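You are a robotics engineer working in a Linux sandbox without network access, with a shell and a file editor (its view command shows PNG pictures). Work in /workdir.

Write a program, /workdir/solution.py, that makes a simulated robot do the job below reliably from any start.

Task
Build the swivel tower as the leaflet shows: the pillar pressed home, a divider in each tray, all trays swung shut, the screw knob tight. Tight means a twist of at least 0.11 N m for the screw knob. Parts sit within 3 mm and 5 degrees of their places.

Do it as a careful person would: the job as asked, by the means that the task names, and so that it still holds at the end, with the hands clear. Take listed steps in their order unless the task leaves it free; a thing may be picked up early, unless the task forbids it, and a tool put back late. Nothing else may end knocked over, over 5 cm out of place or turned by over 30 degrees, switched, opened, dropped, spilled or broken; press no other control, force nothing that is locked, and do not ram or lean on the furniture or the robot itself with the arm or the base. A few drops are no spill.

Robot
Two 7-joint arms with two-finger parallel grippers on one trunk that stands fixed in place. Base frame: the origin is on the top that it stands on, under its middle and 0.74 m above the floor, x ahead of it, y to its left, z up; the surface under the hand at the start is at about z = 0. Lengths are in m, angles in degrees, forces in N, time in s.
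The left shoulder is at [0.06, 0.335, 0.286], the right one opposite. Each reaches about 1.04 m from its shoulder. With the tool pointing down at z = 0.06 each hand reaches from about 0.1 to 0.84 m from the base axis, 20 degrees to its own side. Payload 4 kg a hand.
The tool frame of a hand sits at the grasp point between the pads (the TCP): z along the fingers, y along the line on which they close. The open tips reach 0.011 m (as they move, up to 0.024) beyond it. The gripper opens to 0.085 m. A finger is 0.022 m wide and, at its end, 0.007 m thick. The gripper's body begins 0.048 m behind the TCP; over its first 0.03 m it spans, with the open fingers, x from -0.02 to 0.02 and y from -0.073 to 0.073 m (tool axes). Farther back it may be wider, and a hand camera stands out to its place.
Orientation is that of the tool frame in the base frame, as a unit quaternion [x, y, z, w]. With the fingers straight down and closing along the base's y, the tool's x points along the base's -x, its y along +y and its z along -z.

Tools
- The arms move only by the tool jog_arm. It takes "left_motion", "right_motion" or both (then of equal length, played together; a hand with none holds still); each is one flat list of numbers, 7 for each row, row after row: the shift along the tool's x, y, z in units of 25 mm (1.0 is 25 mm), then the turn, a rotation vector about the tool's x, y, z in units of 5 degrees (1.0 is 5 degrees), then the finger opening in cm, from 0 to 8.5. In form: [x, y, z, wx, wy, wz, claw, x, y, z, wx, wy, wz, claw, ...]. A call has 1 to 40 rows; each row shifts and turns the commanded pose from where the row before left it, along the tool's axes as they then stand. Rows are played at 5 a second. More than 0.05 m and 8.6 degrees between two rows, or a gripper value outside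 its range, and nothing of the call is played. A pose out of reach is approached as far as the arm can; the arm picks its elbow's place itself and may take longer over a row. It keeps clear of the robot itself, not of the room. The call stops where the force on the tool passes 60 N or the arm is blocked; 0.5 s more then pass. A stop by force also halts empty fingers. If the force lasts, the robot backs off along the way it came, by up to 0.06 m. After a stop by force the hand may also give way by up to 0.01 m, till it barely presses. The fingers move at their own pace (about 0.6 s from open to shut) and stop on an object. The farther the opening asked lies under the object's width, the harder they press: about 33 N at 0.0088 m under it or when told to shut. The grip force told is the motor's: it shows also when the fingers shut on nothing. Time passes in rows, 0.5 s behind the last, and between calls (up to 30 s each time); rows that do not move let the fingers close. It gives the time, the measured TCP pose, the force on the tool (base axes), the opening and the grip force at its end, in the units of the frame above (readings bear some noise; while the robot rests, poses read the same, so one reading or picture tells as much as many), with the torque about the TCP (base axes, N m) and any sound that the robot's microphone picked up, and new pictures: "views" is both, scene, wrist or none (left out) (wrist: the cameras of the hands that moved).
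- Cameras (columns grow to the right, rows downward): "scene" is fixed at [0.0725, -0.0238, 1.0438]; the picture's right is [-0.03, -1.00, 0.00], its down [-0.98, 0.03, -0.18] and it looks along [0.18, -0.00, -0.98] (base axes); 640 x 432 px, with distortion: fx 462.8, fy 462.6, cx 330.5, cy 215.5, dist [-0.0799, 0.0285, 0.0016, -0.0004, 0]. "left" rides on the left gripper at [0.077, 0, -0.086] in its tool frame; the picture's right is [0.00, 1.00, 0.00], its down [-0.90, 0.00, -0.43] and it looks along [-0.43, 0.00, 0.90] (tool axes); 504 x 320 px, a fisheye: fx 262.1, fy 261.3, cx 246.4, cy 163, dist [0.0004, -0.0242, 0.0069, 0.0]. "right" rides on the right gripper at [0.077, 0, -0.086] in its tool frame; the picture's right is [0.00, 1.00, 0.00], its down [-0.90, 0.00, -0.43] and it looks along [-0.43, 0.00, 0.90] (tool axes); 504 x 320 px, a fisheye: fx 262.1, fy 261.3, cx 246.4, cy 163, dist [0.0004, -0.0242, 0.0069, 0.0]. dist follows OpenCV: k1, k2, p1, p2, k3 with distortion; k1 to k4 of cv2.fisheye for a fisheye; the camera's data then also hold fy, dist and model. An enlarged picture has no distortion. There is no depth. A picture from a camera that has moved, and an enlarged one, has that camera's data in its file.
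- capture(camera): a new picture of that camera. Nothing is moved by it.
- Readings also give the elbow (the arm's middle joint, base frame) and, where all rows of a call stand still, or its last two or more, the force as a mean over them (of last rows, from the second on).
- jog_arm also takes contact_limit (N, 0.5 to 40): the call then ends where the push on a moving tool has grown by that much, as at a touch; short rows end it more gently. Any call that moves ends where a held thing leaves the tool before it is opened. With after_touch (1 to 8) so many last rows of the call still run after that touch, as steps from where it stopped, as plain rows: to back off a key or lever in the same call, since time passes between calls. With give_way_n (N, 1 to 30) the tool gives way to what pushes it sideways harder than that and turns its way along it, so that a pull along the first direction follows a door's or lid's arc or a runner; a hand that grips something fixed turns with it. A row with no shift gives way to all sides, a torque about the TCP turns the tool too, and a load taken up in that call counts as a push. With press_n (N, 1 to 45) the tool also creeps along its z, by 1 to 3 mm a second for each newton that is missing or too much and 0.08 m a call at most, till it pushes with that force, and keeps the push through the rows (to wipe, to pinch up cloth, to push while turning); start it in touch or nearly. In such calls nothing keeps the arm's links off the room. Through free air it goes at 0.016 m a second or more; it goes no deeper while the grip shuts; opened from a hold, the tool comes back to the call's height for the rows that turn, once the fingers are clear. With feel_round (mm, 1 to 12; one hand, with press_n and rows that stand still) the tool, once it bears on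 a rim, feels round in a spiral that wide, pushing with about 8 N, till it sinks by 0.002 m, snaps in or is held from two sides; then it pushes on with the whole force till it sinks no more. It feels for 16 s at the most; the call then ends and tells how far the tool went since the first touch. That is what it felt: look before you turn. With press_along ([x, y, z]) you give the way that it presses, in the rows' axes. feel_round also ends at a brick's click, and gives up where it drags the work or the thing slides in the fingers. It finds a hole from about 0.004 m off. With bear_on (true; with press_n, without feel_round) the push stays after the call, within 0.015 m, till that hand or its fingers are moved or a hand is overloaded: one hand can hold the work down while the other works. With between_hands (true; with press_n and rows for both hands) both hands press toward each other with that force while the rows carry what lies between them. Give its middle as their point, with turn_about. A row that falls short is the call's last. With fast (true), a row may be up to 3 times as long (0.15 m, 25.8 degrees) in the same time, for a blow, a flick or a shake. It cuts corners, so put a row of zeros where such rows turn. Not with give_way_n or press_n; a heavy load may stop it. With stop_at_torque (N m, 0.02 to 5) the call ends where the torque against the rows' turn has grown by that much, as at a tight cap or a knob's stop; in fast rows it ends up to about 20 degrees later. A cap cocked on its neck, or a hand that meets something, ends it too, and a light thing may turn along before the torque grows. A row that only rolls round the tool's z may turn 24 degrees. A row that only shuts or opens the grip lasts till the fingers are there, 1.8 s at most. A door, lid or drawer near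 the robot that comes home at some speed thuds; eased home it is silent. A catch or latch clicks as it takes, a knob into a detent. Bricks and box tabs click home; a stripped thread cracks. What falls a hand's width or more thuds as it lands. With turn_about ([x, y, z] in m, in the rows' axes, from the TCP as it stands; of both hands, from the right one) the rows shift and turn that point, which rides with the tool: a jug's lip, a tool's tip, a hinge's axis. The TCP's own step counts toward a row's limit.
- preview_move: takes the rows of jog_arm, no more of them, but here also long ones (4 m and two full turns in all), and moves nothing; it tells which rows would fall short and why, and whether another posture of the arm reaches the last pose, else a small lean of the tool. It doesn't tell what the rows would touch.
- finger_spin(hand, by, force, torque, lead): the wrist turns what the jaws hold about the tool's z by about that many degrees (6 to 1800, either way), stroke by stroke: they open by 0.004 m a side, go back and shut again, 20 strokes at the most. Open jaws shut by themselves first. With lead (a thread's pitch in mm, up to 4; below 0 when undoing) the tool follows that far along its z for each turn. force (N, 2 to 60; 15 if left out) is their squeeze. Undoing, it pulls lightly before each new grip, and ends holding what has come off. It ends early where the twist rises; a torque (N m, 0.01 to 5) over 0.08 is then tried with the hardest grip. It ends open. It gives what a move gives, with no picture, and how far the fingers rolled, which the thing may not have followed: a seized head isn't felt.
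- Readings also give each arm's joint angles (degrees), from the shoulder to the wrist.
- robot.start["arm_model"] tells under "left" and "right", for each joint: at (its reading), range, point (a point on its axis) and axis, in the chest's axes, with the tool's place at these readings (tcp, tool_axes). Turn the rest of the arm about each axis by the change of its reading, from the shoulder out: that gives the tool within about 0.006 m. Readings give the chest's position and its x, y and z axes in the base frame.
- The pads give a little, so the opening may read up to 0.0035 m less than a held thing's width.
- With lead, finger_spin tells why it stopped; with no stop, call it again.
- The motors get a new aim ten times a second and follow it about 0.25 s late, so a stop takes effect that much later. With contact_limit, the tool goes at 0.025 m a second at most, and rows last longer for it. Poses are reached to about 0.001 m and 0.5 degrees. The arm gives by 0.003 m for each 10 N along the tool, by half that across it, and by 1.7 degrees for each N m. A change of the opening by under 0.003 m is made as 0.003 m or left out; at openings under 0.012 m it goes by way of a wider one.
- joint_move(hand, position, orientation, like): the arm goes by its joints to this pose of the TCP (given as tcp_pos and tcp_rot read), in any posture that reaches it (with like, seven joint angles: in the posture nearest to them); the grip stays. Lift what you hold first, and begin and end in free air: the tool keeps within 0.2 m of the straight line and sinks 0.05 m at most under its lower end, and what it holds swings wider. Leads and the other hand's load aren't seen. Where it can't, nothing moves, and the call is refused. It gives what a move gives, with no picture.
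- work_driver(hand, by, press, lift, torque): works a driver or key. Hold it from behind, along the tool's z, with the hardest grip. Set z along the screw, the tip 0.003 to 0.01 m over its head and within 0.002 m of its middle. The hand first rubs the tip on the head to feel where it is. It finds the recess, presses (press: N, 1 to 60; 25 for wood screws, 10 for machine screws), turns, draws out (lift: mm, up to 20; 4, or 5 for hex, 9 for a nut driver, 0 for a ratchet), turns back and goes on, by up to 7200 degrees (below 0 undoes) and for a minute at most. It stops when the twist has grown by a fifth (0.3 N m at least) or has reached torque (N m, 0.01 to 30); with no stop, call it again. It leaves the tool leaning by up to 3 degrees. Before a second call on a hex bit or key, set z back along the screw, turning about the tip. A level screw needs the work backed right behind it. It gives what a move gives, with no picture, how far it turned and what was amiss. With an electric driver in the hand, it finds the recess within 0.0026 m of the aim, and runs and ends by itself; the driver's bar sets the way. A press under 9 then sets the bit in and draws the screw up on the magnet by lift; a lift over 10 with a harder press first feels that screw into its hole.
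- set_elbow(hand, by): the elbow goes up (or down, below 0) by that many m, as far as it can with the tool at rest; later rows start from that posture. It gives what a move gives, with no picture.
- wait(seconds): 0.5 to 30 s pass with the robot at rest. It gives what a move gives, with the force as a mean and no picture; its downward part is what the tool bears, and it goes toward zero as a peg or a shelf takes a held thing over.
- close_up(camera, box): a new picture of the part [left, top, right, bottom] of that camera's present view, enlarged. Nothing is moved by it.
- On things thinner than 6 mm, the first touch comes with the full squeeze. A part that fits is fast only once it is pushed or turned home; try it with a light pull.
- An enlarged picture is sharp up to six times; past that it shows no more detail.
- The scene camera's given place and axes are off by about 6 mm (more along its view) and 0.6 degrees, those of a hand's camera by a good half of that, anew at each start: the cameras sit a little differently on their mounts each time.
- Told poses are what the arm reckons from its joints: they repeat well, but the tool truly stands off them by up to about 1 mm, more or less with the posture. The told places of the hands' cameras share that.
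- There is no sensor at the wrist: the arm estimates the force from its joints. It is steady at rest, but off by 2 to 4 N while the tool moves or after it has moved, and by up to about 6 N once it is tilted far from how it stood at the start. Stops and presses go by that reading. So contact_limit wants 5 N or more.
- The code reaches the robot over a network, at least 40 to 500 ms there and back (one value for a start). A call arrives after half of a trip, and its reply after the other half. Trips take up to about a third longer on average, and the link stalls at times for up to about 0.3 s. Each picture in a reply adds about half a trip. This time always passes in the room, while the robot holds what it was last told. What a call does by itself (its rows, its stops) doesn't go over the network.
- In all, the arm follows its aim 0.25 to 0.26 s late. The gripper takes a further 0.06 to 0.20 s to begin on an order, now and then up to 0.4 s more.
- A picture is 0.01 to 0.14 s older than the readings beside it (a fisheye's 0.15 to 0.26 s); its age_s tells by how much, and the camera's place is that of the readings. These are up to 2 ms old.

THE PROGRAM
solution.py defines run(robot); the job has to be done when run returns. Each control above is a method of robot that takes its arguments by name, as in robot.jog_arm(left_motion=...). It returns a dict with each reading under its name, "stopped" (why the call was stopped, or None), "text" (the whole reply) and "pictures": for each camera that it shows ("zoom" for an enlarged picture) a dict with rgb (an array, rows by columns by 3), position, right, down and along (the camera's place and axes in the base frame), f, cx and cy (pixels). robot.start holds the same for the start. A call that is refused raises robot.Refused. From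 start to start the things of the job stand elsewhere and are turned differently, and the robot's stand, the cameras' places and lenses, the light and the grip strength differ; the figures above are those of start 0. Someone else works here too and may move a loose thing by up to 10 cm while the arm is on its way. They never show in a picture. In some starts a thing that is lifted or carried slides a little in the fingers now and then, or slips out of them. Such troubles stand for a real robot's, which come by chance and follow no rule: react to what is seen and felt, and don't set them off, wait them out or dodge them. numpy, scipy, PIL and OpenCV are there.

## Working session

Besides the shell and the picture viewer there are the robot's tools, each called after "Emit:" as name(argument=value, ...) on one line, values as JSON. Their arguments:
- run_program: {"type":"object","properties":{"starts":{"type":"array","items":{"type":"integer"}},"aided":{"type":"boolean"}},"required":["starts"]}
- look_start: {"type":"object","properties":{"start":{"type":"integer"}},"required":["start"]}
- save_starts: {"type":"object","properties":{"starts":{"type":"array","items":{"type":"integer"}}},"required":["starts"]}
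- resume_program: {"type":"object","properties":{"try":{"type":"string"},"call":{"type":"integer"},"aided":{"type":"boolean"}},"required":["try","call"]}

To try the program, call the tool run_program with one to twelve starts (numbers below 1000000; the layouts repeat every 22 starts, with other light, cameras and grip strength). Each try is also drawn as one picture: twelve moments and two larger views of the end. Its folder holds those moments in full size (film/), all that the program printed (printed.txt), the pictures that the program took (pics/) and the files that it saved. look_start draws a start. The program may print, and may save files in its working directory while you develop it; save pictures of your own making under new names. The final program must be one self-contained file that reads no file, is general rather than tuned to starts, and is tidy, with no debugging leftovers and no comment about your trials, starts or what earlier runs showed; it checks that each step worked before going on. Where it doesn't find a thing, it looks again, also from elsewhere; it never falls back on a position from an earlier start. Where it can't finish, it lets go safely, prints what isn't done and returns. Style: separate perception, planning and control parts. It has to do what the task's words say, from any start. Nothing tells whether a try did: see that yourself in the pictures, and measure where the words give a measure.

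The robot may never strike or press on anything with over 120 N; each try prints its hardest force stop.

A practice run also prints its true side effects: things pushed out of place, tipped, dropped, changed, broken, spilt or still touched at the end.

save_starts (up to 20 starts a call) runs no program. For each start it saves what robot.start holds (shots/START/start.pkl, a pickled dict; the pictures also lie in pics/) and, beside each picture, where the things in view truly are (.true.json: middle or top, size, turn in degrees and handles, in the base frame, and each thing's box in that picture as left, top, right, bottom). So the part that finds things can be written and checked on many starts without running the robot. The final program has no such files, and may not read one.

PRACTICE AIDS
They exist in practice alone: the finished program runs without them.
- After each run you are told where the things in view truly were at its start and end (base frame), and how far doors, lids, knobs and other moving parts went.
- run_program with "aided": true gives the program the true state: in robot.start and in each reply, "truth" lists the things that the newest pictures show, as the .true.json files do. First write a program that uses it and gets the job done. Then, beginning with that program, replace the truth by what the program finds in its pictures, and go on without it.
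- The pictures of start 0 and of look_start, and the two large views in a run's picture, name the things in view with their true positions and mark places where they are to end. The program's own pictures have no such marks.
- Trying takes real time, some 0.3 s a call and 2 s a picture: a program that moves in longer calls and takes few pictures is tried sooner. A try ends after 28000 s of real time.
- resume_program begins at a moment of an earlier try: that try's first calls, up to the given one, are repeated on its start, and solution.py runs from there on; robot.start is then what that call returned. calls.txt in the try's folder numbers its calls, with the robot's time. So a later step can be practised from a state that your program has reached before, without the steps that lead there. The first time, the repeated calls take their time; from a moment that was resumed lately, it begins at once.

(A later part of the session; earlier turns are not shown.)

```bash
cd /workdir; sed -n 1,400p src/40_planning*
```

```text
# ======================================================================================
# Planning
# ======================================================================================

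@dataclass(eq=False)
class Grip:
    """A way to hold a part."""
    pose: np.ndarray    # of the tool, in the part's frame
    width: float        # the opening that holds the part
    opening: float      # the opening that goes round it
    cost: float

    @property
    def lean(self):
        """How far the tool leans when the part is upright."""
        return 180 - tilt_of(self.pose)


@dataclass(eq=False)
class Kind:
    """A kind of part: its shape and the ways to hold it."""
    shape: Shape
    grips: list                 # those in which it can be fitted
    spare: list                 # those that only serve to set it upright after a fall
    turns: tuple = (0,)         # turns about its z that leave it the same
    leeway: float = 2.5 * MM    # how far from its seat it may be seen to sit


@dataclass
class Step:
    """A step of the leaflet: a part, its seat in the tower, and the height where it enters."""
    name: str
    kind: Kind
    seat: np.ndarray
    entry: float

    @property
    def lift(self):
        """How far above its seat the part is clear of the tower."""
        return self.entry - self.seat[2, 3] + 7 * MM


def pinch(at, lean, depth, width, room, cost=0.0):
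    """A grip that closes along the y of a frame, with the tips `depth` beyond its origin.

    The tool comes down along the frame's z, leaning toward its x.  The depth, the part's width
    and the room beside each open finger are in millimetres.
    """
    pose = at @ turn_y(lean) @ shift(z=finger_reach(width * MM) - depth * MM) @ DOWN
    return Grip(pose, width * MM, (width + 2 * room) * MM, cost)


def spot_at(x, y, z):
    return shift(x * MM, y * MM, z * MM)


def both_ways(grips):
    """Grips with the camera on either side."""
    return [replace(grip, pose=grip.pose @ turn_z(roll)) for grip in grips for roll in (0, 180)]


def round_grips(height, depth, width, room, leans, cost=0):
    """Grips from all sides on something round that stands on the part's axis."""
    return both_ways(pinch(spot_at(0, 0, height) @ turn_z(yaw), lean, depth, width, room,
                           cost + min(lean / 25, 2))
                     for lean in leans for yaw in range(0, 360 if lean % 180 else 180, 15))


def wall_grips():
    """Grips on a tray's wall; the best are upright and let the camera look down on the sleeve."""
    grips = both_ways(pinch(turn_z(angle - 90) @ spot_at(0, 39.4, 17), lean, 7, 4.5, 6.75)
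                      for angle in (-62, -45, -30, 32, 50, 130, 148, 210, 225, 242)
                      for lean in (0, 12, -12, 24, -24, 35, -35))
    return [replace(grip, cost=grip.lean / 25 + 2 * max(-grip.pose[2, 0], 0)
                    + ((inv(grip.pose) @ ROD)[0, 3] < -0.015)) for grip in grips]


def edge_grips():
    """Grips on a divider's top edge; those that lean keep the knuckles off the rod."""
    ways = ((0, 11.5, 0), (16, 11.5, 6), (13, 11.8, 12), (10, 12.7, 17), (6, 14, 24), (0, 15, 30))
    return both_ways(pinch(spot_at(side * offset, 0, height), side * lean, 0, 3, 5.5,
                           lean / 40 + offset / 40)
                     for offset, height, lean in ways for side in (1, -1))


def fallen_divider_grips():
    """Grips across a divider that lies flat, and on its faces from the ends and from below."""
    across = [pinch(spot_at(x, 0, 10) @ turn_x(side * 90), lean, 2 - abs(lean) / 7, 20, 6,
                    abs(lean) / 15 + (24 - abs(x)) / 20)
              for x in (24, -24, 12, -12, 0) for side in (1, -1) for lean in (0, 18, -18)]
    ends = [pinch(spot_at(side * 28, 0, 10), side * lean, 4, 3, 5.5, 0.5)
            for side in (1, -1) for lean in (55, 90, 125, 155)]
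    below = [pinch(spot_at(x, 0, 8), 180, 0, 3, 5.5, 1) for x in (22, -22, 0)]
    return both_ways(across + ends + below)


def face_grips(radius, height, thickness, angles):
    """Grips on both faces of a disc, from its rim."""
    return both_ways(pinch(turn_z(angle) @ spot_at(radius, 0, height) @ turn_y(90) @ turn_z(90),
                           0, 0, thickness, 6, 1) for angle in angles)


def ear_grips(at, depth, width, leans):
    """Grips across something round that stands out from a disc at a frame's x."""
    return both_ways(pinch(at, lean, depth, width, 6, 1.5) for lean in leans)


ANY_TURN = tuple(range(0, 360, 15))
PILLAR_KIND = Kind(
    PILLAR, round_grips(103, 12, 16, 12, (0, 15, 28)),
    round_grips(100, 1, 16, 8, (45, 58)) + round_grips(85, 3, 16, 8, (58,))
    + round_grips(64, 5, 16, 8, (90, 115)) + round_grips(30, 5, 16, 8, (90, 125, 180)),
    ANY_TURN, 8 * MM)
TRAY_KIND = Kind(
    TRAY, wall_grips(),
    face_grips(26, 12, 24, (-60, -30, 0, 30, 150, 180, 210, 240))
    + ear_grips(spot_at(0, 55, 11) @ turn_z(90), 2, 19, (55, 90, 120, 150, 180)),
    leeway=5 * MM)
DIVIDER_KIND = Kind(DIVIDER, edge_grips(), fallen_divider_grips(), (0, 180), 4 * MM)
LID_KIND = Kind(
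    LID, round_grips(18, 8, 17, 9.5, (0,)) + round_grips(19, 4, 17, 9.5, (18, 32)),
    round_grips(20, 0, 17, 8, (52,)) + face_grips(27, 3.5, 7, (-120, -90, -60, -30, 0, 30, 135))
    + ear_grips(spot_at(0, 55, 5) @ turn_z(90), 2, 25, (90, 120, 150, 180))
    + ear_grips(spot_at(-53, 0, 5) @ turn_z(180), 2, 22, (90, 120, 150, 180)))
KNOB_KIND = Kind(
    KNOB, round_grips(15, 7, 28, 8, (0,)),
    round_grips(15, 5, 28, 8, (18, 33)) + round_grips(14, 2, 28, 7, (45, 57))
    + round_grips(5, 0, 18, 7, (180,)) + round_grips(14, 3, 28, 6, (90, 125, 155), cost=2),
    ANY_TURN, 9 * MM)
TURNING_GRIP = KNOB_KIND.grips[0]


def leaflet():
    """The steps of the leaflet, in their order."""
    steps = [Step("pillar", PILLAR_KIND, PEG @ shift(z=FOOT_TOP), PEG_TOP)]
    for level, tray in enumerate(TRAY_HUES):
        base = FOOT_TOP + level * TRAY_HEIGHT
        steps += [Step(tray, TRAY_KIND, shift(z=base), STUD_TOP),
                  Step(f"divider of the {tray}", DIVIDER_KIND, shift(z=base + TRAY_FLOOR),
                       base + TRAY_HEIGHT)]
    return steps + [Step("lid", LID_KIND, shift(z=LID_SEAT), STUD_TOP),
                    Step("knob", KNOB_KIND, ROD @ shift(z=THREAD_START), STUD_TOP)]


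class Chain:
    """The kinematics of one arm."""
    WRIST = 0.3095
    LEAST_ROOM = np.radians([5, 4, 5, 3, 5, 3, 6])    # what each joint keeps from its ends

    def __init__(self, model, chest):
        self.zero, self.limits = np.radians(model["at"]), np.radians(model["range"])
        self.limits[4] = np.radians([-110, 110])    # farther round, the wrist would flip over
        self.refused = []                           # joints that the robot would not swing to
        self.points = place(chest, model["point"])
        self.axes = unit(np.array(model["axis"]) @ chest[:3, :3].T)
        tool = shift(*model["tcp"])
        tool[:3, :3] = Rotation.from_matrix(np.array(model["tool_axes"]).T).as_matrix()
        self.tool = chest @ tool
        self.base, self.shoulder = shift(*self.points[0, :2]), self.points[1]
        self.upper = norm(self.points[3] - self.points[1])
        self.fore = norm(self.points[5] - self.points[3])

    def forward(self, joints):
        """The tool's pose, the Jacobian and the elbow's place."""
        rotation, offset, points, axes = np.eye(3), np.zeros(3), [], []
        for point, axis, angle in zip(self.points, self.axes, joints - self.zero):
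            points.append(rotation @ point + offset)
            axes.append(rotation @ axis)
            rotation = rotation @ cv2.Rodrigues(axis * angle)[0]
            offset = points[-1] - rotation @ point
        pose = shift(*offset)
        pose[:3, :3] = rotation
        pose = pose @ self.tool
        return pose, np.c_[np.cross(axes, pose[:3, 3] - points), axes].T, points[3]

    def solve(self, joints, pose, free=1.0, rounds=6):
        """The nearest joints that reach a pose, moving only the free ones, and the elbow's place."""
        for _ in range(rounds):
            now, jacobian, elbow = self.forward(joints)
            jacobian = jacobian * free
            turned = cv2.Rodrigues(pose[:3, :3] @ now[:3, :3].T)[0].ravel()
            error = np.r_[pose[:3, 3] - now[:3, 3], turned]
            step = jacobian.T @ np.linalg.solve(jacobian @ jacobian.T + 1e-5 * np.eye(6), error)
            joints = joints + step / max(1, 2 * abs(step).max())
            if norm(error) < 0.01:
                return joints, elbow
        return None, None

    def follow(self, joints, poses):
        """The joints along a path, moved as little as can be, as the arm does it.

        Returns the last joints and the elbow's places, or None if a joint nears its end.
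        """
        least, elbows = np.minimum(self.LEAST_ROOM, self.room(joints) - 0.01), []
        for pose in poses:
            joints, elbow = self.solve(joints, pose)
            if joints is None or (self.room(joints) < least).any():
                return None
            elbows.append(elbow)
        return joints, np.array(elbows)

    def natural(self, pose, swivel):
        """The joints that reach a pose with the elbow up and the third at `swivel`, or None."""
        joints = np.radians([0, 15, swivel, 90, 0, 75, 0])
        have, want = (complex(*(self.wrist(tool) - self.shoulder)[:2])
                      for tool in (self.forward(joints)[0], pose))
        joints[0] = np.angle(want / have) * np.sign(self.axes[0, 2])
        tool, jacobian, _ = self.forward(joints)
        joints[6] = np.radians(yaw_of(inv(tool) @ pose)) * np.sign(jacobian[3:, 6] @ tool[:3, 2])
        joints = self.solve(joints, pose, np.arange(7) != 2, 20)[0]
        if joints is None:
            return None
        joints = np.radians(wrap(np.degrees(joints)))
        return joints if (self.room(joints) > self.LEAST_ROOM).all() else None

    def room(self, joints):
        return np.minimum(joints - self.limits[:, 0], self.limits[:, 1] - joints)

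    def wrist(self, pose):
        return pose[:3, 3] - self.WRIST * pose[:3, 2]

    def forearm(self, pose):
        """The direction of the forearm with the elbow up."""
        out = self.wrist(pose) - self.shoulder
        length = norm(out)
        along = np.clip((length ** 2 + self.fore ** 2 - self.upper ** 2) / (2 * length),
                        -self.fore, self.fore)
        under = unit(out * out[2] - [0, 0, length ** 2])
        return (out / length * along + under * np.sqrt(self.fore ** 2 - along ** 2)) / self.fore

    def roll(self, pose):
        """About the angle of the last joint for a pose: 180 with the camera toward the base."""
        x, y, _ = self.forearm(pose) @ pose[:3, :3]
        return np.degrees(np.arctan2(-y, x))

    def upright(self, point, roll):
        """The pose that points straight down at a point with the given roll."""
        pose = shift(*point) @ DOWN
        return pose @ turn_z(roll - self.roll(pose))

    def is_easy(self, joints):
        """Whether the elbow is still near its highest place and the shoulder is not wound up."""
        pose, _, elbow = self.forward(joints)
        out = unit(self.wrist(pose) - self.shoulder)
        aside = unit(np.cross([0, 0, 1], out)) @ (elbow - self.shoulder)
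        return abs(aside) < 0.17 and abs(joints[2]) < np.radians(80)

    def strain(self, pose):
        """How awkward a pose is with the elbow up: 0 is easy, inf is out of reach."""
        out = self.wrist(pose) - self.shoulder
        length = norm(out)
        if not 0.252 < length < self.upper + self.fore - 0.018:
            return np.inf
        forearm, side = self.forearm(pose), unit(np.cross([0, 0, 1], out))
        ahead, aside, under = np.array([forearm, side, np.cross(side, forearm)]) @ pose[:3, 2]
        bend, twist = np.degrees(np.arctan2([np.hypot(aside, under), abs(aside)], [ahead, under]))
        over = np.maximum([(0.29 - length) / 0.04, (length - 0.66) / 0.05, (bend - 98) / 12,
                           (32 - bend) / 14, (twist - 70) / 20, (abs(self.roll(pose)) - 140) / 25], 0)
        return np.inf if bend > 113 or twist > 105 else float((over ** 2).sum())

    def balls(self, poses, elbows):
        """Balls (x, y, z, radius) that hold the arm and its hand at each pose of a path."""
        poses, share = np.array(poses), np.linspace(0.2, 1, 5)[:, None, None]
        wrists = poses[:, :3, 3] - self.WRIST * poses[:, :3, 2]
        links = np.vstack([self.shoulder + share * (elbows - self.shoulder),
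                           elbows + share * (wrists - elbows)]).reshape(-1, 3)
        hand = np.vstack([place(pose, HAND_BALLS[:, :3]) for pose in poses])
        return np.vstack([np.c_[links, np.full(len(links), 0.05)],
                          np.c_[hand, np.tile(HAND_BALLS[:, 3], len(poses))]])


HAND_BALLS = np.array([(0, 0, -250, 50), (0, 0, -195, 48), (0, 0, -135, 45), (55, 22, -158, 35),
                       (55, -22, -158, 35), (80, 0, -105, 27), (-38, 0, -105, 28), (0, 0, -80, 35),
                       (0, 48, -68, 28), (0, -48, -68, 28), (0, 0, -30, 32), (0, 0, 5, 22)]) * MM


def ball_gap(first, second):
    return (cdist(first[:, :3], second[:, :3]) - first[:, 3:] - second[:, 3]).min()


def glide(start, end, step=0.048, angle=8.3, extra_roll=0, pivot=None):
    """Poses from one pose to another: in a straight line, or in an arc round `pivot`."""
    axis = np.cross(start[:3, 2], end[:3, 2])
    swing = unit(axis) * np.arctan2(norm(axis), start[:3, 2] @ end[:3, 2])
    roll = yaw_of(inv(turn(swing) @ start) @ end) + extra_roll
    a, b = start[:3, 3], end[:3, 3]
    length = norm(b - a)
    if pivot is not None:
        first, last = complex(*a[:2] - pivot), complex(*b[:2] - pivot)
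        length = np.hypot(abs(np.log(last / first)) * max(abs(first), abs(last)), b[2] - a[2])
    count = int(np.ceil(max(1, length / step, np.hypot(roll, np.degrees(norm(swing))) / angle)))
    poses = []
    for t in np.arange(1, count + 1) / count:
        pose = turn(swing * t) @ start @ turn_z(roll * t)
        pose[:3, 3] = a + (b - a) * t
        if pivot is not None:
            spot = first * (last / first) ** t
            pose[:2, 3] = pivot + [spot.real, spot.imag]
        poses.append(pose)
    return poses


def raised(pose, height):
    """The pose, lifted to at least that height."""
    return shift(z=max(height - pose[2, 3], 0)) @ pose


def climb(start, end):
    """The poses straight up or down from one pose to another; none if they are the same."""
    return glide(start, end) if abs(end[2, 3] - start[2, 3]) > 1e-6 else []


@dataclass
class Route:
    """A way for an arm, the joints at its end and the room that it sweeps.

    A leg is a list of poses for the tool, or one pose with the joints to swing to.
    """
    legs: list
    joints: np.ndarray
    balls: np.ndarray

    def __add__(self, later):
        return Route(self.legs + later.legs, later.joints, np.vstack([self.balls, later.balls]))


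@dataclass
class Site:
    """Where a part is taken or put, what stands round it, and from how far above it is reached."""
    pose: np.ndarray
    things: list
    above: float
    crowding: dict = field(default_factory=dict)    # by the tool's pose
    visits: dict = field(default_factory=dict)      # by arm and grip


@dataclass
class Transfer:
    """A way to carry a part: which arm holds it how, and the pose that it is put to."""
    side: str
    grip: Grip
    target: np.ndarray
    cost: float
    balls: np.ndarray = None


def opposite(side):
    return "left" if side == "right" else "right"


def way_out(pose):
    """The steepest direction in which a part slides out between the pads."""
    return unit(np.array([0, 0, 1]) - pose[2, 1] * pose[:3, 1])


def robot_solids(chains):
    """The fixed parts of the robot: the arms' bases and the camera pole."""
    solids = [cylinder(55, (0, 80)), box((-110, 75), (-30, 30), (0, 125)),
              cylinder(20, (0, 1000)).moved(shift(0.02) @ turn_y(-13))]
    for chain in chains.values():
        solids += [cylinder(50, (0, 200)).moved(chain.base),
                   cylinder(72, (200, 350)).moved(chain.base)]
    return solids


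def bench_solids(bench):
    """What surrounds the work place, in the frame of the pillar's stand with the rack at -y.

    The leaflets lean behind stand and rack, a neighbour's things lie beyond the rack, and
    walls close the bench at the back and at its other end.
    """
    slope = shift(0.058) @ turn_y(36)
    solids = [box((0, 150), span, (0, 335)).moved(slope) for span in ((-178, 258), (-790, -350))]
    solids += [box((-230, 60), (-700, -290), (0, 80)), cylinder(24, (0, 46), (-80, 345)),
               box((-250, 250), (430, 800), (0, 40)), box((290, 400), (-1500, 1500), (0, 2000)),
               box((-1000, 400), (800, 900), (0, 2000))]
    return [solid.moved(bench) for solid in solids]


class Planner:
    """Chooses arms, grips and routes that keep clear of everything known."""
    HOVER, HEADROOM, STANDOFF = 0.06, 0.21, 0.08
    TABLE = box((-2000, 2000), (-2000, 2000), (-100, 0))

    def __init__(self, chains):
        self.chains, self.robot, self.bench = chains, robot_solids(chains), []
        self.place, self.skins = shift(), {}
        self.shunned = []    # tool poses at which taking the present part has failed
        self.neighbour = {side: cylinder(60, (200, 720)).moved(chains[opposite(side)].base)
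                          for side in chains}

    def set_bench(self, pose):
        self.place, self.bench = pose, bench_solids(pose)

    def skin(self, gap):
        """Points on the fingers and on the rest of the hand."""
        if gap not in self.skins:
            self.skins[gap] = [np.vstack([solid.surface(spacing) for solid in solids(gap)])
```

```bash
cd /workdir; sed -n 400,722p src/40_planning*; cat dev/r9.py; cat dev/exp_rescue.py; cat dev/rec.py; cat build.sh
```

```text
            self.skins[gap] = [np.vstack([solid.surface(spacing) for solid in solids(gap)])
                               for solids, spacing in ((finger_solids, 7 * MM),
                                                       (hand_solids, 12 * MM))]
        return self.skins[gap]

    def crowding(self, pose, gap, things):
        """How near the hand comes to things at a pose: 0 is free, inf is too near."""
        fingers, hand = (place(pose, points) for points in self.skin(gap))
        balls = place(pose, HAND_BALLS[:, :3])

        def near(solids):
            return [s for s in solids if (s.distance(balls) - HAND_BALLS[:, 3]).min() < 0.045]

        things, fixed = near(things), near(self.robot + self.bench)
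        spare = min(clearance(fingers, [*things, self.TABLE]) * 4 - 6 * MM,
                    clearance(hand, things) - 4 * MM, hand[:, 2].min() - 0.015,
                    clearance(np.vstack([fingers, hand]), fixed) - 8 * MM)
        return np.inf if spare < 0 else 1.5 * max(1 - spare / 0.012, 0) ** 2

    def sweep(self, side, poses, elbows):
        """The balls that an arm sweeps, or None if it would meet the bench or the other arm."""
        balls = self.chains[side].balls(poses, np.array(elbows))
        links = balls[:-len(HAND_BALLS) * len(poses)]
        hit = any((solid.distance(links[:, :3]) < links[:, 3]).any() for solid in self.bench)
        hit |= (self.neighbour[side].distance(balls[:, :3]) < balls[:, 3] + 0.005).any()
        return None if hit else balls

    def trace(self, side, joints, poses):
        """The route along given poses, or None if the arm cannot follow them."""
        if not poses:
            return Route([], joints, np.empty((0, 4)))
        followed = self.chains[side].follow(joints, poses)
        balls = self.sweep(side, poses, followed[1]) if followed else None
        return None if balls is None else Route([(poses, None)], followed[0], balls)

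    def route(self, side, joints, start, end, things, load=(), dip=0.0, fussy=False):
        """A route up, across and down, from whose end the tool can sink by `dip` and rise again.

        `load` holds points of a carried part in the tool frame.  A fussy route must leave the
        arm in a good posture.
        """
        body = np.vstack([HAND_BALLS, *(np.r_[point, 0] for point in load)])
        fixed = [*self.bench, *self.robot, self.TABLE]

        def gaps(poses, solids):
            centres = np.stack([place(pose, body[:, :3]) for pose in poses])
            return np.array([(solid.distance(centres) - body[:, 3]).min() for solid in solids])

        allowed = gaps([start, end], fixed) - 4 * MM

        def clear(poses, margin):
            least = np.r_[np.minimum(allowed, margin), [margin] * len(things)]
            return (gaps(poses, fixed + things) > least).all()

        low = shift(z=-dip) @ end
        onward = climb(end, low) + climb(low, raised(end, self.HEADROOM if dip else 0))
        glides, spare = itertools.tee(self.glides(side, joints, start, end, clear))
        easy = (route for route in glides if self.chains[side].is_easy(route.joints))
        swings, high = self.swings(side, joints, start, end, clear), raised(end, self.HEADROOM)
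        both = (first + then for first in self.glides(side, joints, start, high, clear)
                for then in self.swings(side, first.joints, high, end, clear))
        routes = itertools.chain(easy, swings, both, () if fussy else spare)
        return next((route for route in routes if self.trace(side, route.joints, onward)), None)

    def glides(self, side, joints, start, end, clear):
        """The lowest clear routes in rows: a straight one, and one round the shoulder."""
        chain = self.chains[side]
        roll = 360 * round((chain.roll(end) - chain.roll(start) - yaw_of(inv(start) @ end)) / 360)
        for pivot in (None, chain.shoulder[:2]):
            for height in np.arange(min(start[2, 3], end[2, 3]), 0.45, 0.02):
                up, over = raised(start, height), raised(end, height)
                if clear([up, *glide(up, over, 0.02, 12, roll, pivot)], 0.015):
                    poses = (climb(start, up) + glide(up, over, extra_roll=roll, pivot=pivot)
                             + climb(over, end))
                    route = self.trace(side, joints, poses)
                    if route:
                        yield route
                    break

    def swings(self, side, joints, start, end, clear):
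        """Clear routes that cross over by the joints, into the posture with the elbow up."""
        chain = self.chains[side]
        heights = np.arange(min(start[2, 3], end[2, 3]), 0.45, 0.03)
        for swivel in (0, 35, -35):
            for height in heights[heights > 0.11]:
                up, over = raised(start, height), raised(end, height)
                goal = chain.natural(over, swivel)
                if goal is None or any(abs(goal - other).max() < 0.3 for other in chain.refused):
                    continue
                first = self.trace(side, joints, climb(start, up))
                last = first and self.trace(side, goal, climb(over, end))
                if not last:
                    continue
                poses, _, elbows = zip(*map(chain.forward, np.linspace(first.joints, goal, 24)))
                balls, path = self.sweep(side, poses, elbows), np.array(poses)[:, :3, 3]
                if (balls is not None and balls[:, 2].min() > 0.08 and clear(poses, 0.035)
                        and cdist(path, np.linspace(path[0], path[-1])).min(1).max() < 0.18
                        and path[:, 2].min() > height - 0.04):
                    yield first + Route([(over, goal)], goal, balls) + last
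                    break

    def parking(self, side, joints, start, things, wanted, taken):
        """A route that leaves the room that is `wanted` and keeps out of the room that is `taken`."""
        chain, outward = self.chains[side], 1 if side == "left" else -1
        roll = np.clip(chain.roll(start), -120, 120)
        for margin, out, angle in itertools.product((0.12, 0.06, 0.02, 0), (0.38, 0.5),
                                                    range(-20, 121, 20)):
            point = place(chain.base @ turn_z(outward * angle), (out, 0, 0.32))
            end = chain.upright(point, roll)
            if ball_gap(np.c_[place(end, HAND_BALLS[:, :3]), HAND_BALLS[:, 3]], wanted) < margin:
                continue
            route = self.route(side, joints, start, end, things)
            if (route and ball_gap(chain.balls([end], chain.forward(route.joints)[2][None]), wanted)
                    > margin and ball_gap(route.balls, taken) > -0.01):
                return route
        return None

    def roll_range(self, side, joints, pose, gap, things):
        """The least and the greatest roll that the tool can take on the spot, and their room."""
        chain, ends, balls = self.chains[side], [], [np.empty((0, 4))]
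        for way in (-1, 1):
            at, roll = joints, chain.roll(pose)
            while way * roll < 120:
                rolled = chain.upright(pose[:3, 3], roll + 8 * way)
                route = self.crowding(rolled, gap, things) < np.inf and self.trace(side, at, [rolled])
                if not route:
                    break
                at, roll = route.joints, roll + 8 * way
                balls.append(route.balls)
            ends.append(roll)
        return *ends, np.vstack(balls)

    def picks(self, source, arms, grips):
        """All ways to take a part that are in reach and clear, the cheapest first."""
        picks = []
        for (side, (_, now)), grip in itertools.product(arms.items(), grips):
            chain, pose = self.chains[side], source.pose @ grip.pose
            if pose[2, 2] < -0.4:
                failed = sum(norm((pose - other)[:3, 3]) < 0.012
                             and abs(pose[:3, 1] @ other[:3, 1]) > 0.9 for other in self.shunned)
                cost = (grip.cost + 2 * failed + self.effort(side, source, pose, grip.opening)
                        + abs(chain.roll(pose) - chain.roll(now)) / 600)
                picks += [Transfer(side, grip, None, cost)] * bool(cost < np.inf)
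        return sorted(picks, key=lambda pick: pick.cost)

    def choices(self, kind, source, target, picks):
        """The transfers that begin with some picks and end clear, the cheapest first."""
        choices = []
        for pick, angle in itertools.product(picks, kind.turns):
            chain, grip, part = self.chains[pick.side], pick.grip, target.pose @ turn_z(angle)
            cost = pick.cost + self.effort(pick.side, target, part @ grip.pose, grip.opening)
            if cost < np.inf:
                cost += abs(chain.roll(part @ grip.pose) - chain.roll(source.pose @ grip.pose)) / 600
                choices.append(Transfer(pick.side, grip, part, cost))
        return sorted(choices, key=lambda choice: choice.cost)

    def effort(self, side, site, pose, opening):
        """How hard it is for an arm to work at a pose: 0 is easy, inf is impossible."""
        chain = self.chains[side]
        strain, room = chain.strain(pose), self.neighbour[side].distance(chain.wrist(pose))
        if strain == np.inf or room < 0.06:
            return np.inf
        strain += max((0.16 - room) / 0.05, 0) ** 2
        key = tuple(np.rint(pose[:3].ravel() * 1000).astype(int))
        if key not in site.crowding:
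            site.crowding[key] = self.crowding(pose, opening, site.things)
        return strain + site.crowding[key]

    def visit(self, side, joints, start, site, low, load=()):
        """The route to a site, down to a pose there and up again, or None."""
        high = shift(z=site.above) @ low
        over = self.route(side, joints, start, high, site.things, load, site.above, True)
        dip = over and self.trace(side, over.joints, climb(high, low) + climb(low, high))
        return dip and over + dip

    def rehearse(self, kind, source, target, choice, arms):
        """Whether the arm can make a transfer from where it is; notes the room that it needs."""
        side, grip = choice.side, choice.grip
        if (side, grip) not in source.visits:
            source.visits[side, grip] = self.visit(side, *arms[side], source, source.pose @ grip.pose)
        route = source.visits[side, grip]
        if route and target:
            start = shift(z=source.above) @ source.pose @ grip.pose
            load = place(inv(grip.pose), kind.shape.skin())
            then = self.visit(side, route.joints, start, target, choice.target @ grip.pose, load)
            route = then and route + then
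        choice.balls = route and route.balls
        return bool(route)

    def transfer(self, kind, source, target, arms, picks):
        """The cheapest transfer that an arm can follow, or None; with no target, a mere pick."""
        tried = []
        for choice in self.choices(kind, source, target, picks) if target else picks:
            pick = source.pose @ choice.grip.pose
            alike = sum(side == choice.side and norm(pose - pick) < 0.3 for side, pose in tried)
            if alike < 2 and len(tried) < 16:
                if self.rehearse(kind, source, target, choice, arms):
                    return choice
                tried.append((choice.side, pick))
        return None

    def free_spots(self, shape, things):
        """A few places on the table with room for a part, as near to both arms as can be."""
        radius = norm(shape.skin()[:, :2], axis=1).max() / MM
        disc = np.vstack([arc((radius + 8) * share, 2, spacing=8) for share in (1, 0.7, 0.35)])

        def ease(spot):
            return sum(min(chain.strain(chain.upright(place(spot, (0, 0, 0.03)), 0)), 3)
                       for chain in self.chains.values())

        def room(spot):
            return clearance(place(spot, disc[:, :3]), things + self.robot + self.bench)

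        spots = [self.place @ shift(x, y) for x in np.arange(-0.39, -0.02, 0.03)
                 for y in np.arange(-0.23, 0.36, 0.03)]
        chosen = []
        for spot in sorted(spots, key=lambda spot: ease(spot) - 5 * min(room(spot), 0.04)):
            if len(chosen) < 6 and room(spot) > 0 and all(apart(spot, s) > 0.07 for s in chosen):
                chosen.append(spot)
        return chosen

    def stops(self, kind, things, target, arms):
        """Where a part may be stood on its way to a target, each with the cost of going on."""
        stops = []
        for spot in self.free_spots(kind.shape, things):
            for angle in (0,) if kind.turns == ANY_TURN else np.arange(4) * 90 / len(kind.turns):
                stop = Site(spot @ turn_z(angle), things, self.HOVER)
                onward = self.choices(kind, stop, target, self.picks(stop, arms, kind.grips))
                stops.append((onward[0].cost if onward else 100, stop))
        return sorted(stops, key=lambda stop: stop[0])

    def relay(self, kind, source, stops, arms, picks):
        """The cheapest transfer to one of some stops, and its cost with that of going on."""
        ways = [(choice.cost + onward, stop) for onward, stop in stops
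                for choice in self.choices(kind, source, stop, picks)[:1]]
        for cost, stop in sorted(ways, key=lambda way: way[0])[:8]:
            choice = self.transfer(kind, source, stop, arms, picks)
            if choice:
                return cost, choice
        return np.inf, None

    def landings(self, kind, side, grip, stops):
        """The poses at which an arm can stand a part that it holds, the best first."""
        costs = [(onward + self.effort(side, stop, pose @ grip.pose, grip.opening), pose)
                 for onward, stop in stops for pose in (stop.pose @ turn_z(a) for a in kind.turns)]
        return [pose for cost, pose in sorted(costs, key=lambda way: way[0]) if cost < 100]

    def layings(self, kind, side, grip, things):
        """The poses at which an arm that points straight down can lay down a part that it holds."""
        height = max(place(inv(grip.pose), kind.shape.skin())[:, 2].max(), finger_reach(grip.width))
        return [self.chains[side].upright(place(spot, (0, 0, height)), roll) @ inv(grip.pose)
                for spot in self.free_spots(kind.shape, things) for roll in (0, 90, -90)]

    def can_share(self, first, second):
        """Whether two hands keep clear of each other in their grips on one part."""
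        if first.pose[:3, 2] @ second.pose[:3, 2] > 0.55:
            return False
        for still, moving in ((first, second), (second, first)):
            solids = [solid.moved(inv(moving.pose) @ still.pose)
                      for solid in finger_solids(still.width) + hand_solids(still.width)]
            for gap, back in ((moving.width, 0), (moving.opening, 0), (moving.opening, 0.02)):
                if clearance(np.vstack(self.skin(gap)) - [0, 0, back], solids) < 4 * MM:
                    return False
        return True

    def takeovers(self, kind, side, held, stops):
        """Grips for the other arm on a held part: first those in which it can stand the part,
        then those from which it can hand it back in such a grip, then any that lean less."""
        grips = sorted(kind.grips + kind.spare, key=lambda grip: grip.cost + grip.lean / 100)

        @functools.cache
        def stands(side, grip):
            return grip.lean < 60 and any(
                onward < 100 and self.chains[side].strain(stop.pose @ turn_z(angle) @ grip.pose) < 2
                for onward, stop in stops for angle in kind.turns[::2])

        def returns(grip):
            return any(stands(side, other) and self.can_share(grip, other) for other in grips[:150])

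        for suits in (lambda grip: stands(opposite(side), grip), returns,
                      lambda grip: grip.lean < held.lean - 30):
            yield from (grip for grip in grips if self.can_share(held, grip) and suits(grip))

    def meetings(self, side, held, taken, things):
        """The poses of a part at which the other arm can take it over, each with its cost."""
        across = unit(held.pose[:3, 2] - taken.pose[:3, 2]) * (-1 if side == "left" else 1)
        frame = shift(*held.pose[:3, 3])
        frame[:3, :3] = Rotation.align_vectors([across], [[0, 1, 0]])[0].as_matrix()
        hands, found = ((side, held), (opposite(side), taken)), []
        middle = np.clip(self.place[1, 3], -0.3, 0.3)
        for roll, pitch in itertools.product(range(-45, 46, 15), range(0, 360, 20)):
            attitude = turn_x(roll) @ turn_y(pitch) @ inv(frame)
            if max((attitude @ grip.pose)[2, 2] for _, grip in hands) > 0.05:
                continue
            for x, y, yaw in itertools.product((0.26, 0.36), (0, middle / 2, middle), (0, 30, -30)):
                pose = shift(x, y, 0.23) @ turn_z(yaw) @ attitude
                cost = sum(self.chains[arm].strain(pose @ grip.pose) for arm, grip in hands)
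                found.append((cost + 3 * abs(y - middle) + abs(roll) / 90 + abs(yaw) / 90, pose))
        site = Site(shift(), things, 0)
        found = [(cost + sum(self.effort(arm, site, pose @ grip.pose, grip.opening)
                             for arm, grip in hands), pose)
                 for cost, pose in sorted(found, key=lambda way: way[0])[:12]]
        return [way for way in found if way[0] < 12]

    def handover(self, kind, side, held, stops, arms, things):
        """How the other arm can take over a held part, or None."""
        taker, ways = opposite(side), []
        for grip in itertools.islice(self.takeovers(kind, side, held, stops), 40):
            ways += [Transfer(taker, grip, pose, cost + grip.cost)
                     for cost, pose in self.meetings(side, held, grip, things)[:3]]
            if len(ways) > 15:
                break
        load = place(inv(held.pose), kind.shape.skin())
        for way in sorted(ways, key=lambda way: way.cost):
            giving, taking = way.target @ held.pose, way.target @ way.grip.pose
            out, ready = (pose @ shift(z=-self.STANDOFF) for pose in (giving, taking))
            first = self.route(side, *arms[side], giving, things, load)
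            second = first and self.route(taker, *arms[taker], ready,
                                          things + hand_at(giving, held.width))
            if (second and self.trace(taker, second.joints, glide(ready, taking))
                    and self.trace(side, first.joints, glide(giving, out))):
                return way
        return None
"""r9.py run...: replays rescue runs, prints a timeline and dumps /tmp/res_RUN.pkl (guess calls with views and truth)"""
from replay import *; import replay as R, time
np.set_printoptions(precision=3,suppress=True,linewidth=200)
NAMES=lambda n:'white divider' if 'divider' in n else {'knob':'screw knob','pillar':'white pillar','lid':'tower lid'}.get(n,n.replace(' ',' round '))
for run in sys.argv[1:]:
    out=[]; om=R.module; st={}
    def module(path):
        m=om(path); names={getattr(m,k):k for k in ('TRAY','DIVIDER','PILLAR','LID','KNOB','FOOT','STAND','RACK')}
        def truth(name):
            rb=st['job'].robot; T={}
            for k in range(max(rb.n-6,0),rb.n+1):
                r=rb.log[k][2]
                if isinstance(r,dict) and r.get('pictures'):
                    for t in r.get('truth',[]):
                        if t['name']==NAMES(name): T[tuple(t['centre'])]=t
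            return list(T.values())
        def err(name,shape,pose):
            c=(pose@shape.middle())[:3,3]; T=truth(name)
            if not T: return f'{(c*1000).round().astype(int).tolist()} no truth'
            t=min(T,key=lambda t:np.linalg.norm(c-t['centre'])); return f"{(c*1000).round().astype(int).tolist()} e{((c-t['centre'])*1000).round().astype(int).tolist()} t{m.tilt_of(pose):.0f}/{t.get('tilt')}".replace(', ',',')
        pv=lambda v:(dict(v.picture,rgb=cv2.imencode('.png',v.picture['rgb'])[1]),v.mount.error,[(s.pose,s.half,s.round,s.bore) for s in v.cover])
        def wrap(cls,name,after):
            f=getattr(cls,name)
            def g(*a,**k):
                if cls is m.Job: st['job']=a[0]
                t0=time.time(); r=f(*a,**k); s=after(r,*a,**k)
                if s: print(f"  {st['job'].robot.n} {name} {s} {time.time()-t0:.0f}s")
                return r
            setattr(cls,name,g)
        def guesses(r,sc,name,shape,views,near,reach):
            out.append(dict(run=run,n=st['job'].robot.n,name=name,shape=names[shape],views=[pv(v) for v in views],near=near,reach=reach,truth=truth(name),foot=sc.foot,
                **{k:{n:(names[b.shape],b.pose) for n,b in getattr(sc,k).items()} for k in('fixed','loose','built')},top=[b.pose for b in r[:10]]))
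            return f"#{len(out)-1} {reach} "+(err(name,shape,r[0].pose) if r else 'none')+(f" truth {[(np.array(t['centre'])*1000).round().astype(int).tolist() for t in truth(name)][:1]}" if reach>0.1 else '')
        wrap(m.Job,'survey',lambda r,*a:None); wrap(m.Job,'persist',lambda r,*a:None); wrap(m.Scene,'guesses',guesses)
        wrap(m,'fit_stray',lambda r,name,shape,poses,views,solids: f"v{len(views)} "+(err(name,shape,r.pose) if r else 'None'))
        wrap(m.Job,'plan',lambda r,j,step: f"{r[0].side} lean{r[0].grip.lean:.0f} w{r[0].grip.width*1000:.0f} c{r[0].cost:.1f} {r[1]}")
        wrap(m.Job,'hand_over',lambda r,j,step,way: f"lean{way.grip.lean:.0f}")
        wrap(m.Job,'set_down',lambda r,j,step,poses: str((j.scene.loose[step.name].pose[:3,3]*1000).round())+f" t{m.tilt_of(j.scene.loose[step.name].pose):.0f}")
        wrap(m.Job,'look_again',lambda r,j,arm,step: 'no' if not r else None)
        wrap(m.Job,'measure_hold',lambda r,j,step,*p: 'None' if r[0] is None else err(step.name,j.hold.shape,r[0]) if j.hold.grip not in step.kind.grips else None)
        return m
    R.module=module
    try: replay(run,hooks=())
    finally: R.module=om; pickle.dump(out,open(f'/tmp/res_{run}.pkl','wb'))


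LIMIT = 1100
def _drop(job, step, rng):
    arm = job.hold.arm
    route = job.route(arm, shift(z=job.CARRY - step.seat[2, 3]) @ job.over_seat(step))
    poses = route.legs[0][0] if route and route.legs[0][1] is None else [shift(z=0.04) @ arm.aim]
    if route: job.make_room(arm, route.balls, 0.02)
    poses = [arm.aim, arm.aim] + poses[:int(rng.integers(max(1, len(poses) // 3), len(poses) + 1))] ; poses += poses[-1:] * 2
    rows = np.reshape(arm.rows(poses[-40:] if len(poses) <= 40 else poses[:40]), (-1, 7)); rows[-5:, 6] = job.hold.grip.opening * 100
    arm.note(job.robot.jog_arm(**{arm.side + "_motion": rows.ravel().tolist()}), poses[:40][-1]); arm.set_jaws(0)
    raise Trouble(f"DROPPED at call {job.robot._n} {(arm.pose[:3, 3] * 1000).round().tolist()}")
def _go(job):
    seed = int(abs(job.robot.start["left_tcp_pos"][0]) * 1e4); rng = np.random.default_rng(seed)
    job.survey(); S = {s.name: s for s in job.steps}; T = job.steps
    real, drops, extra = PLANS[seed % len(PLANS)]
    if hasattr(job, "resumed"): drops = [d for d in drops if d != job.resumed]
    todo, sight = set(drops), job.sight_tower
    def hook(step):
        if step.name in todo: todo.remove(step.name); _drop(job, step, rng)
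        return sight(step)
    job.sight_tower = hook
    def loose_only(step):
        if not job.hold: job.fetch(step)
        if step.name in todo: todo.remove(step.name); _drop(job, step, rng)
        job.put_away(step)
    for step, action in [(s, job.add) for s in T[:real]] + [(S[n], loose_only) for n in extra]:
        try: job.persist(step, action); print("ok", step.name, job.robot._n)
        except Trouble as e: print("FAILED", e); job.withdraw(); return
    job.withdraw()
_D = ["divider of the %s tray" % c for c in ("blue", "green", "yellow")]
PLANS = [(3, ["pillar", "blue tray", _D[0], "knob"], ["knob"]), (3, ["blue tray", _D[0], "lid", "knob"], ["lid", "knob"]),
         (5, [_D[0], "green tray", _D[1]], []), (3, ["pillar", _D[0], "lid"], ["lid"])]


# ---------------------------------------------------------------- dev recorder
import pickle as _pk, os as _os, sys as _sys, time as _time, traceback as _tb
class _Rec:
    def __init__(s, robot, past=None):
        s._r, s.Refused, s._past, s._f, s._n = robot, robot.Refused, list(past or []), open("log.pkl", "wb"), 0
        s.start = s._past.pop(0)[2] if s._past else robot.start
        s._save("start", {}, s.start)
    def _save(s, name, kw, reply):
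        if isinstance(reply, dict) and reply.get("pictures"):
            reply = dict(reply, pictures={k: dict(p, rgb=cv2.imencode(".png", p["rgb"], [cv2.IMWRITE_PNG_COMPRESSION, 1])[1]) for k, p in reply["pictures"].items()})
        _pk.dump((name, kw, reply), s._f); s._f.flush()
    def __getattr__(s, name):
        def call(**kw):
            if s._past:
                was, _, reply = s._past.pop(0)
                assert was == name, (was, name, s._n)
            else:
                try: reply = getattr(s._r, name)(**kw)
                except s.Refused as e: reply = str(e)
            s._n += 1; s._save(name, kw, reply)
            if isinstance(reply, dict) and "clock" in reply:
                s._t0 = s.__dict__.get("_t0", reply["clock"])
                if reply["clock"] - s._t0 > LIMIT: raise RuntimeError("dev time limit")
            if isinstance(reply, str): raise s.Refused(reply)
            return reply
        return call
def _load(path):
    out = []
    with open(path, "rb") as f:
        while True:
            try: name, kw, r = _pk.load(f)
            except EOFError: return out
            if isinstance(r, dict):
                for p in (r.get("pictures") or {}).values(): p["rgb"] = cv2.imdecode(p["rgb"], cv2.IMREAD_COLOR)
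            out.append((name, kw, r))
SNAP, LIMIT = None, 1000
def _job(robot):
    if not SNAP: return Job(_Rec(robot))
    S = _pk.load(open(SNAP, "rb")); job = Job(_Rec(robot, [("start", {}, S["start"])])); sc = job.scene
    unpack = lambda d: {k: Body(globals()[s], p) for k, (s, p) in d.items()}
    sc.foot, sc.fixed, sc.loose, sc.built = S["foot"], unpack(S["fixed"]), unpack(S["loose"]), unpack(S["built"])
    for s, a in job.arms.items():
        a.read(S["last"]); a.mount.error, a.mount.weight, a.aim, a.claw = S["arms"][s]
    job.last_seen, job.screwed, job.working, job.pressed = S["last_seen"], S["screwed"], job.arms.get(S["working"]), "pillar" in sc.built
    if S["hold"]:
        side, name, pose, tool = S["hold"]; kind = next(s.kind for s in job.steps if s.name == name)
        job.hold = Hold(job.arms[side], kind.shape, min(kind.grips + kind.spare, key=lambda g: norm(g.pose - pose)), tool)
    job.planner.set_bench(sc.bench()); job.survey = lambda: None
    add = job.add; job.add = lambda step: None if step.name in sc.built else add(step)
    job.resumed = S["step"]
    return job
def _go(job):
    job.run()
def run(robot):
    _go(_job(robot))
#!/bin/bash
# build.sh [dev-file ...]: concatenates src/*.py (+ dev extras) into solution.py
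cd /workdir; cat src/*.py "$@" > solution.py; cat src/*.py > dev/core.py
```

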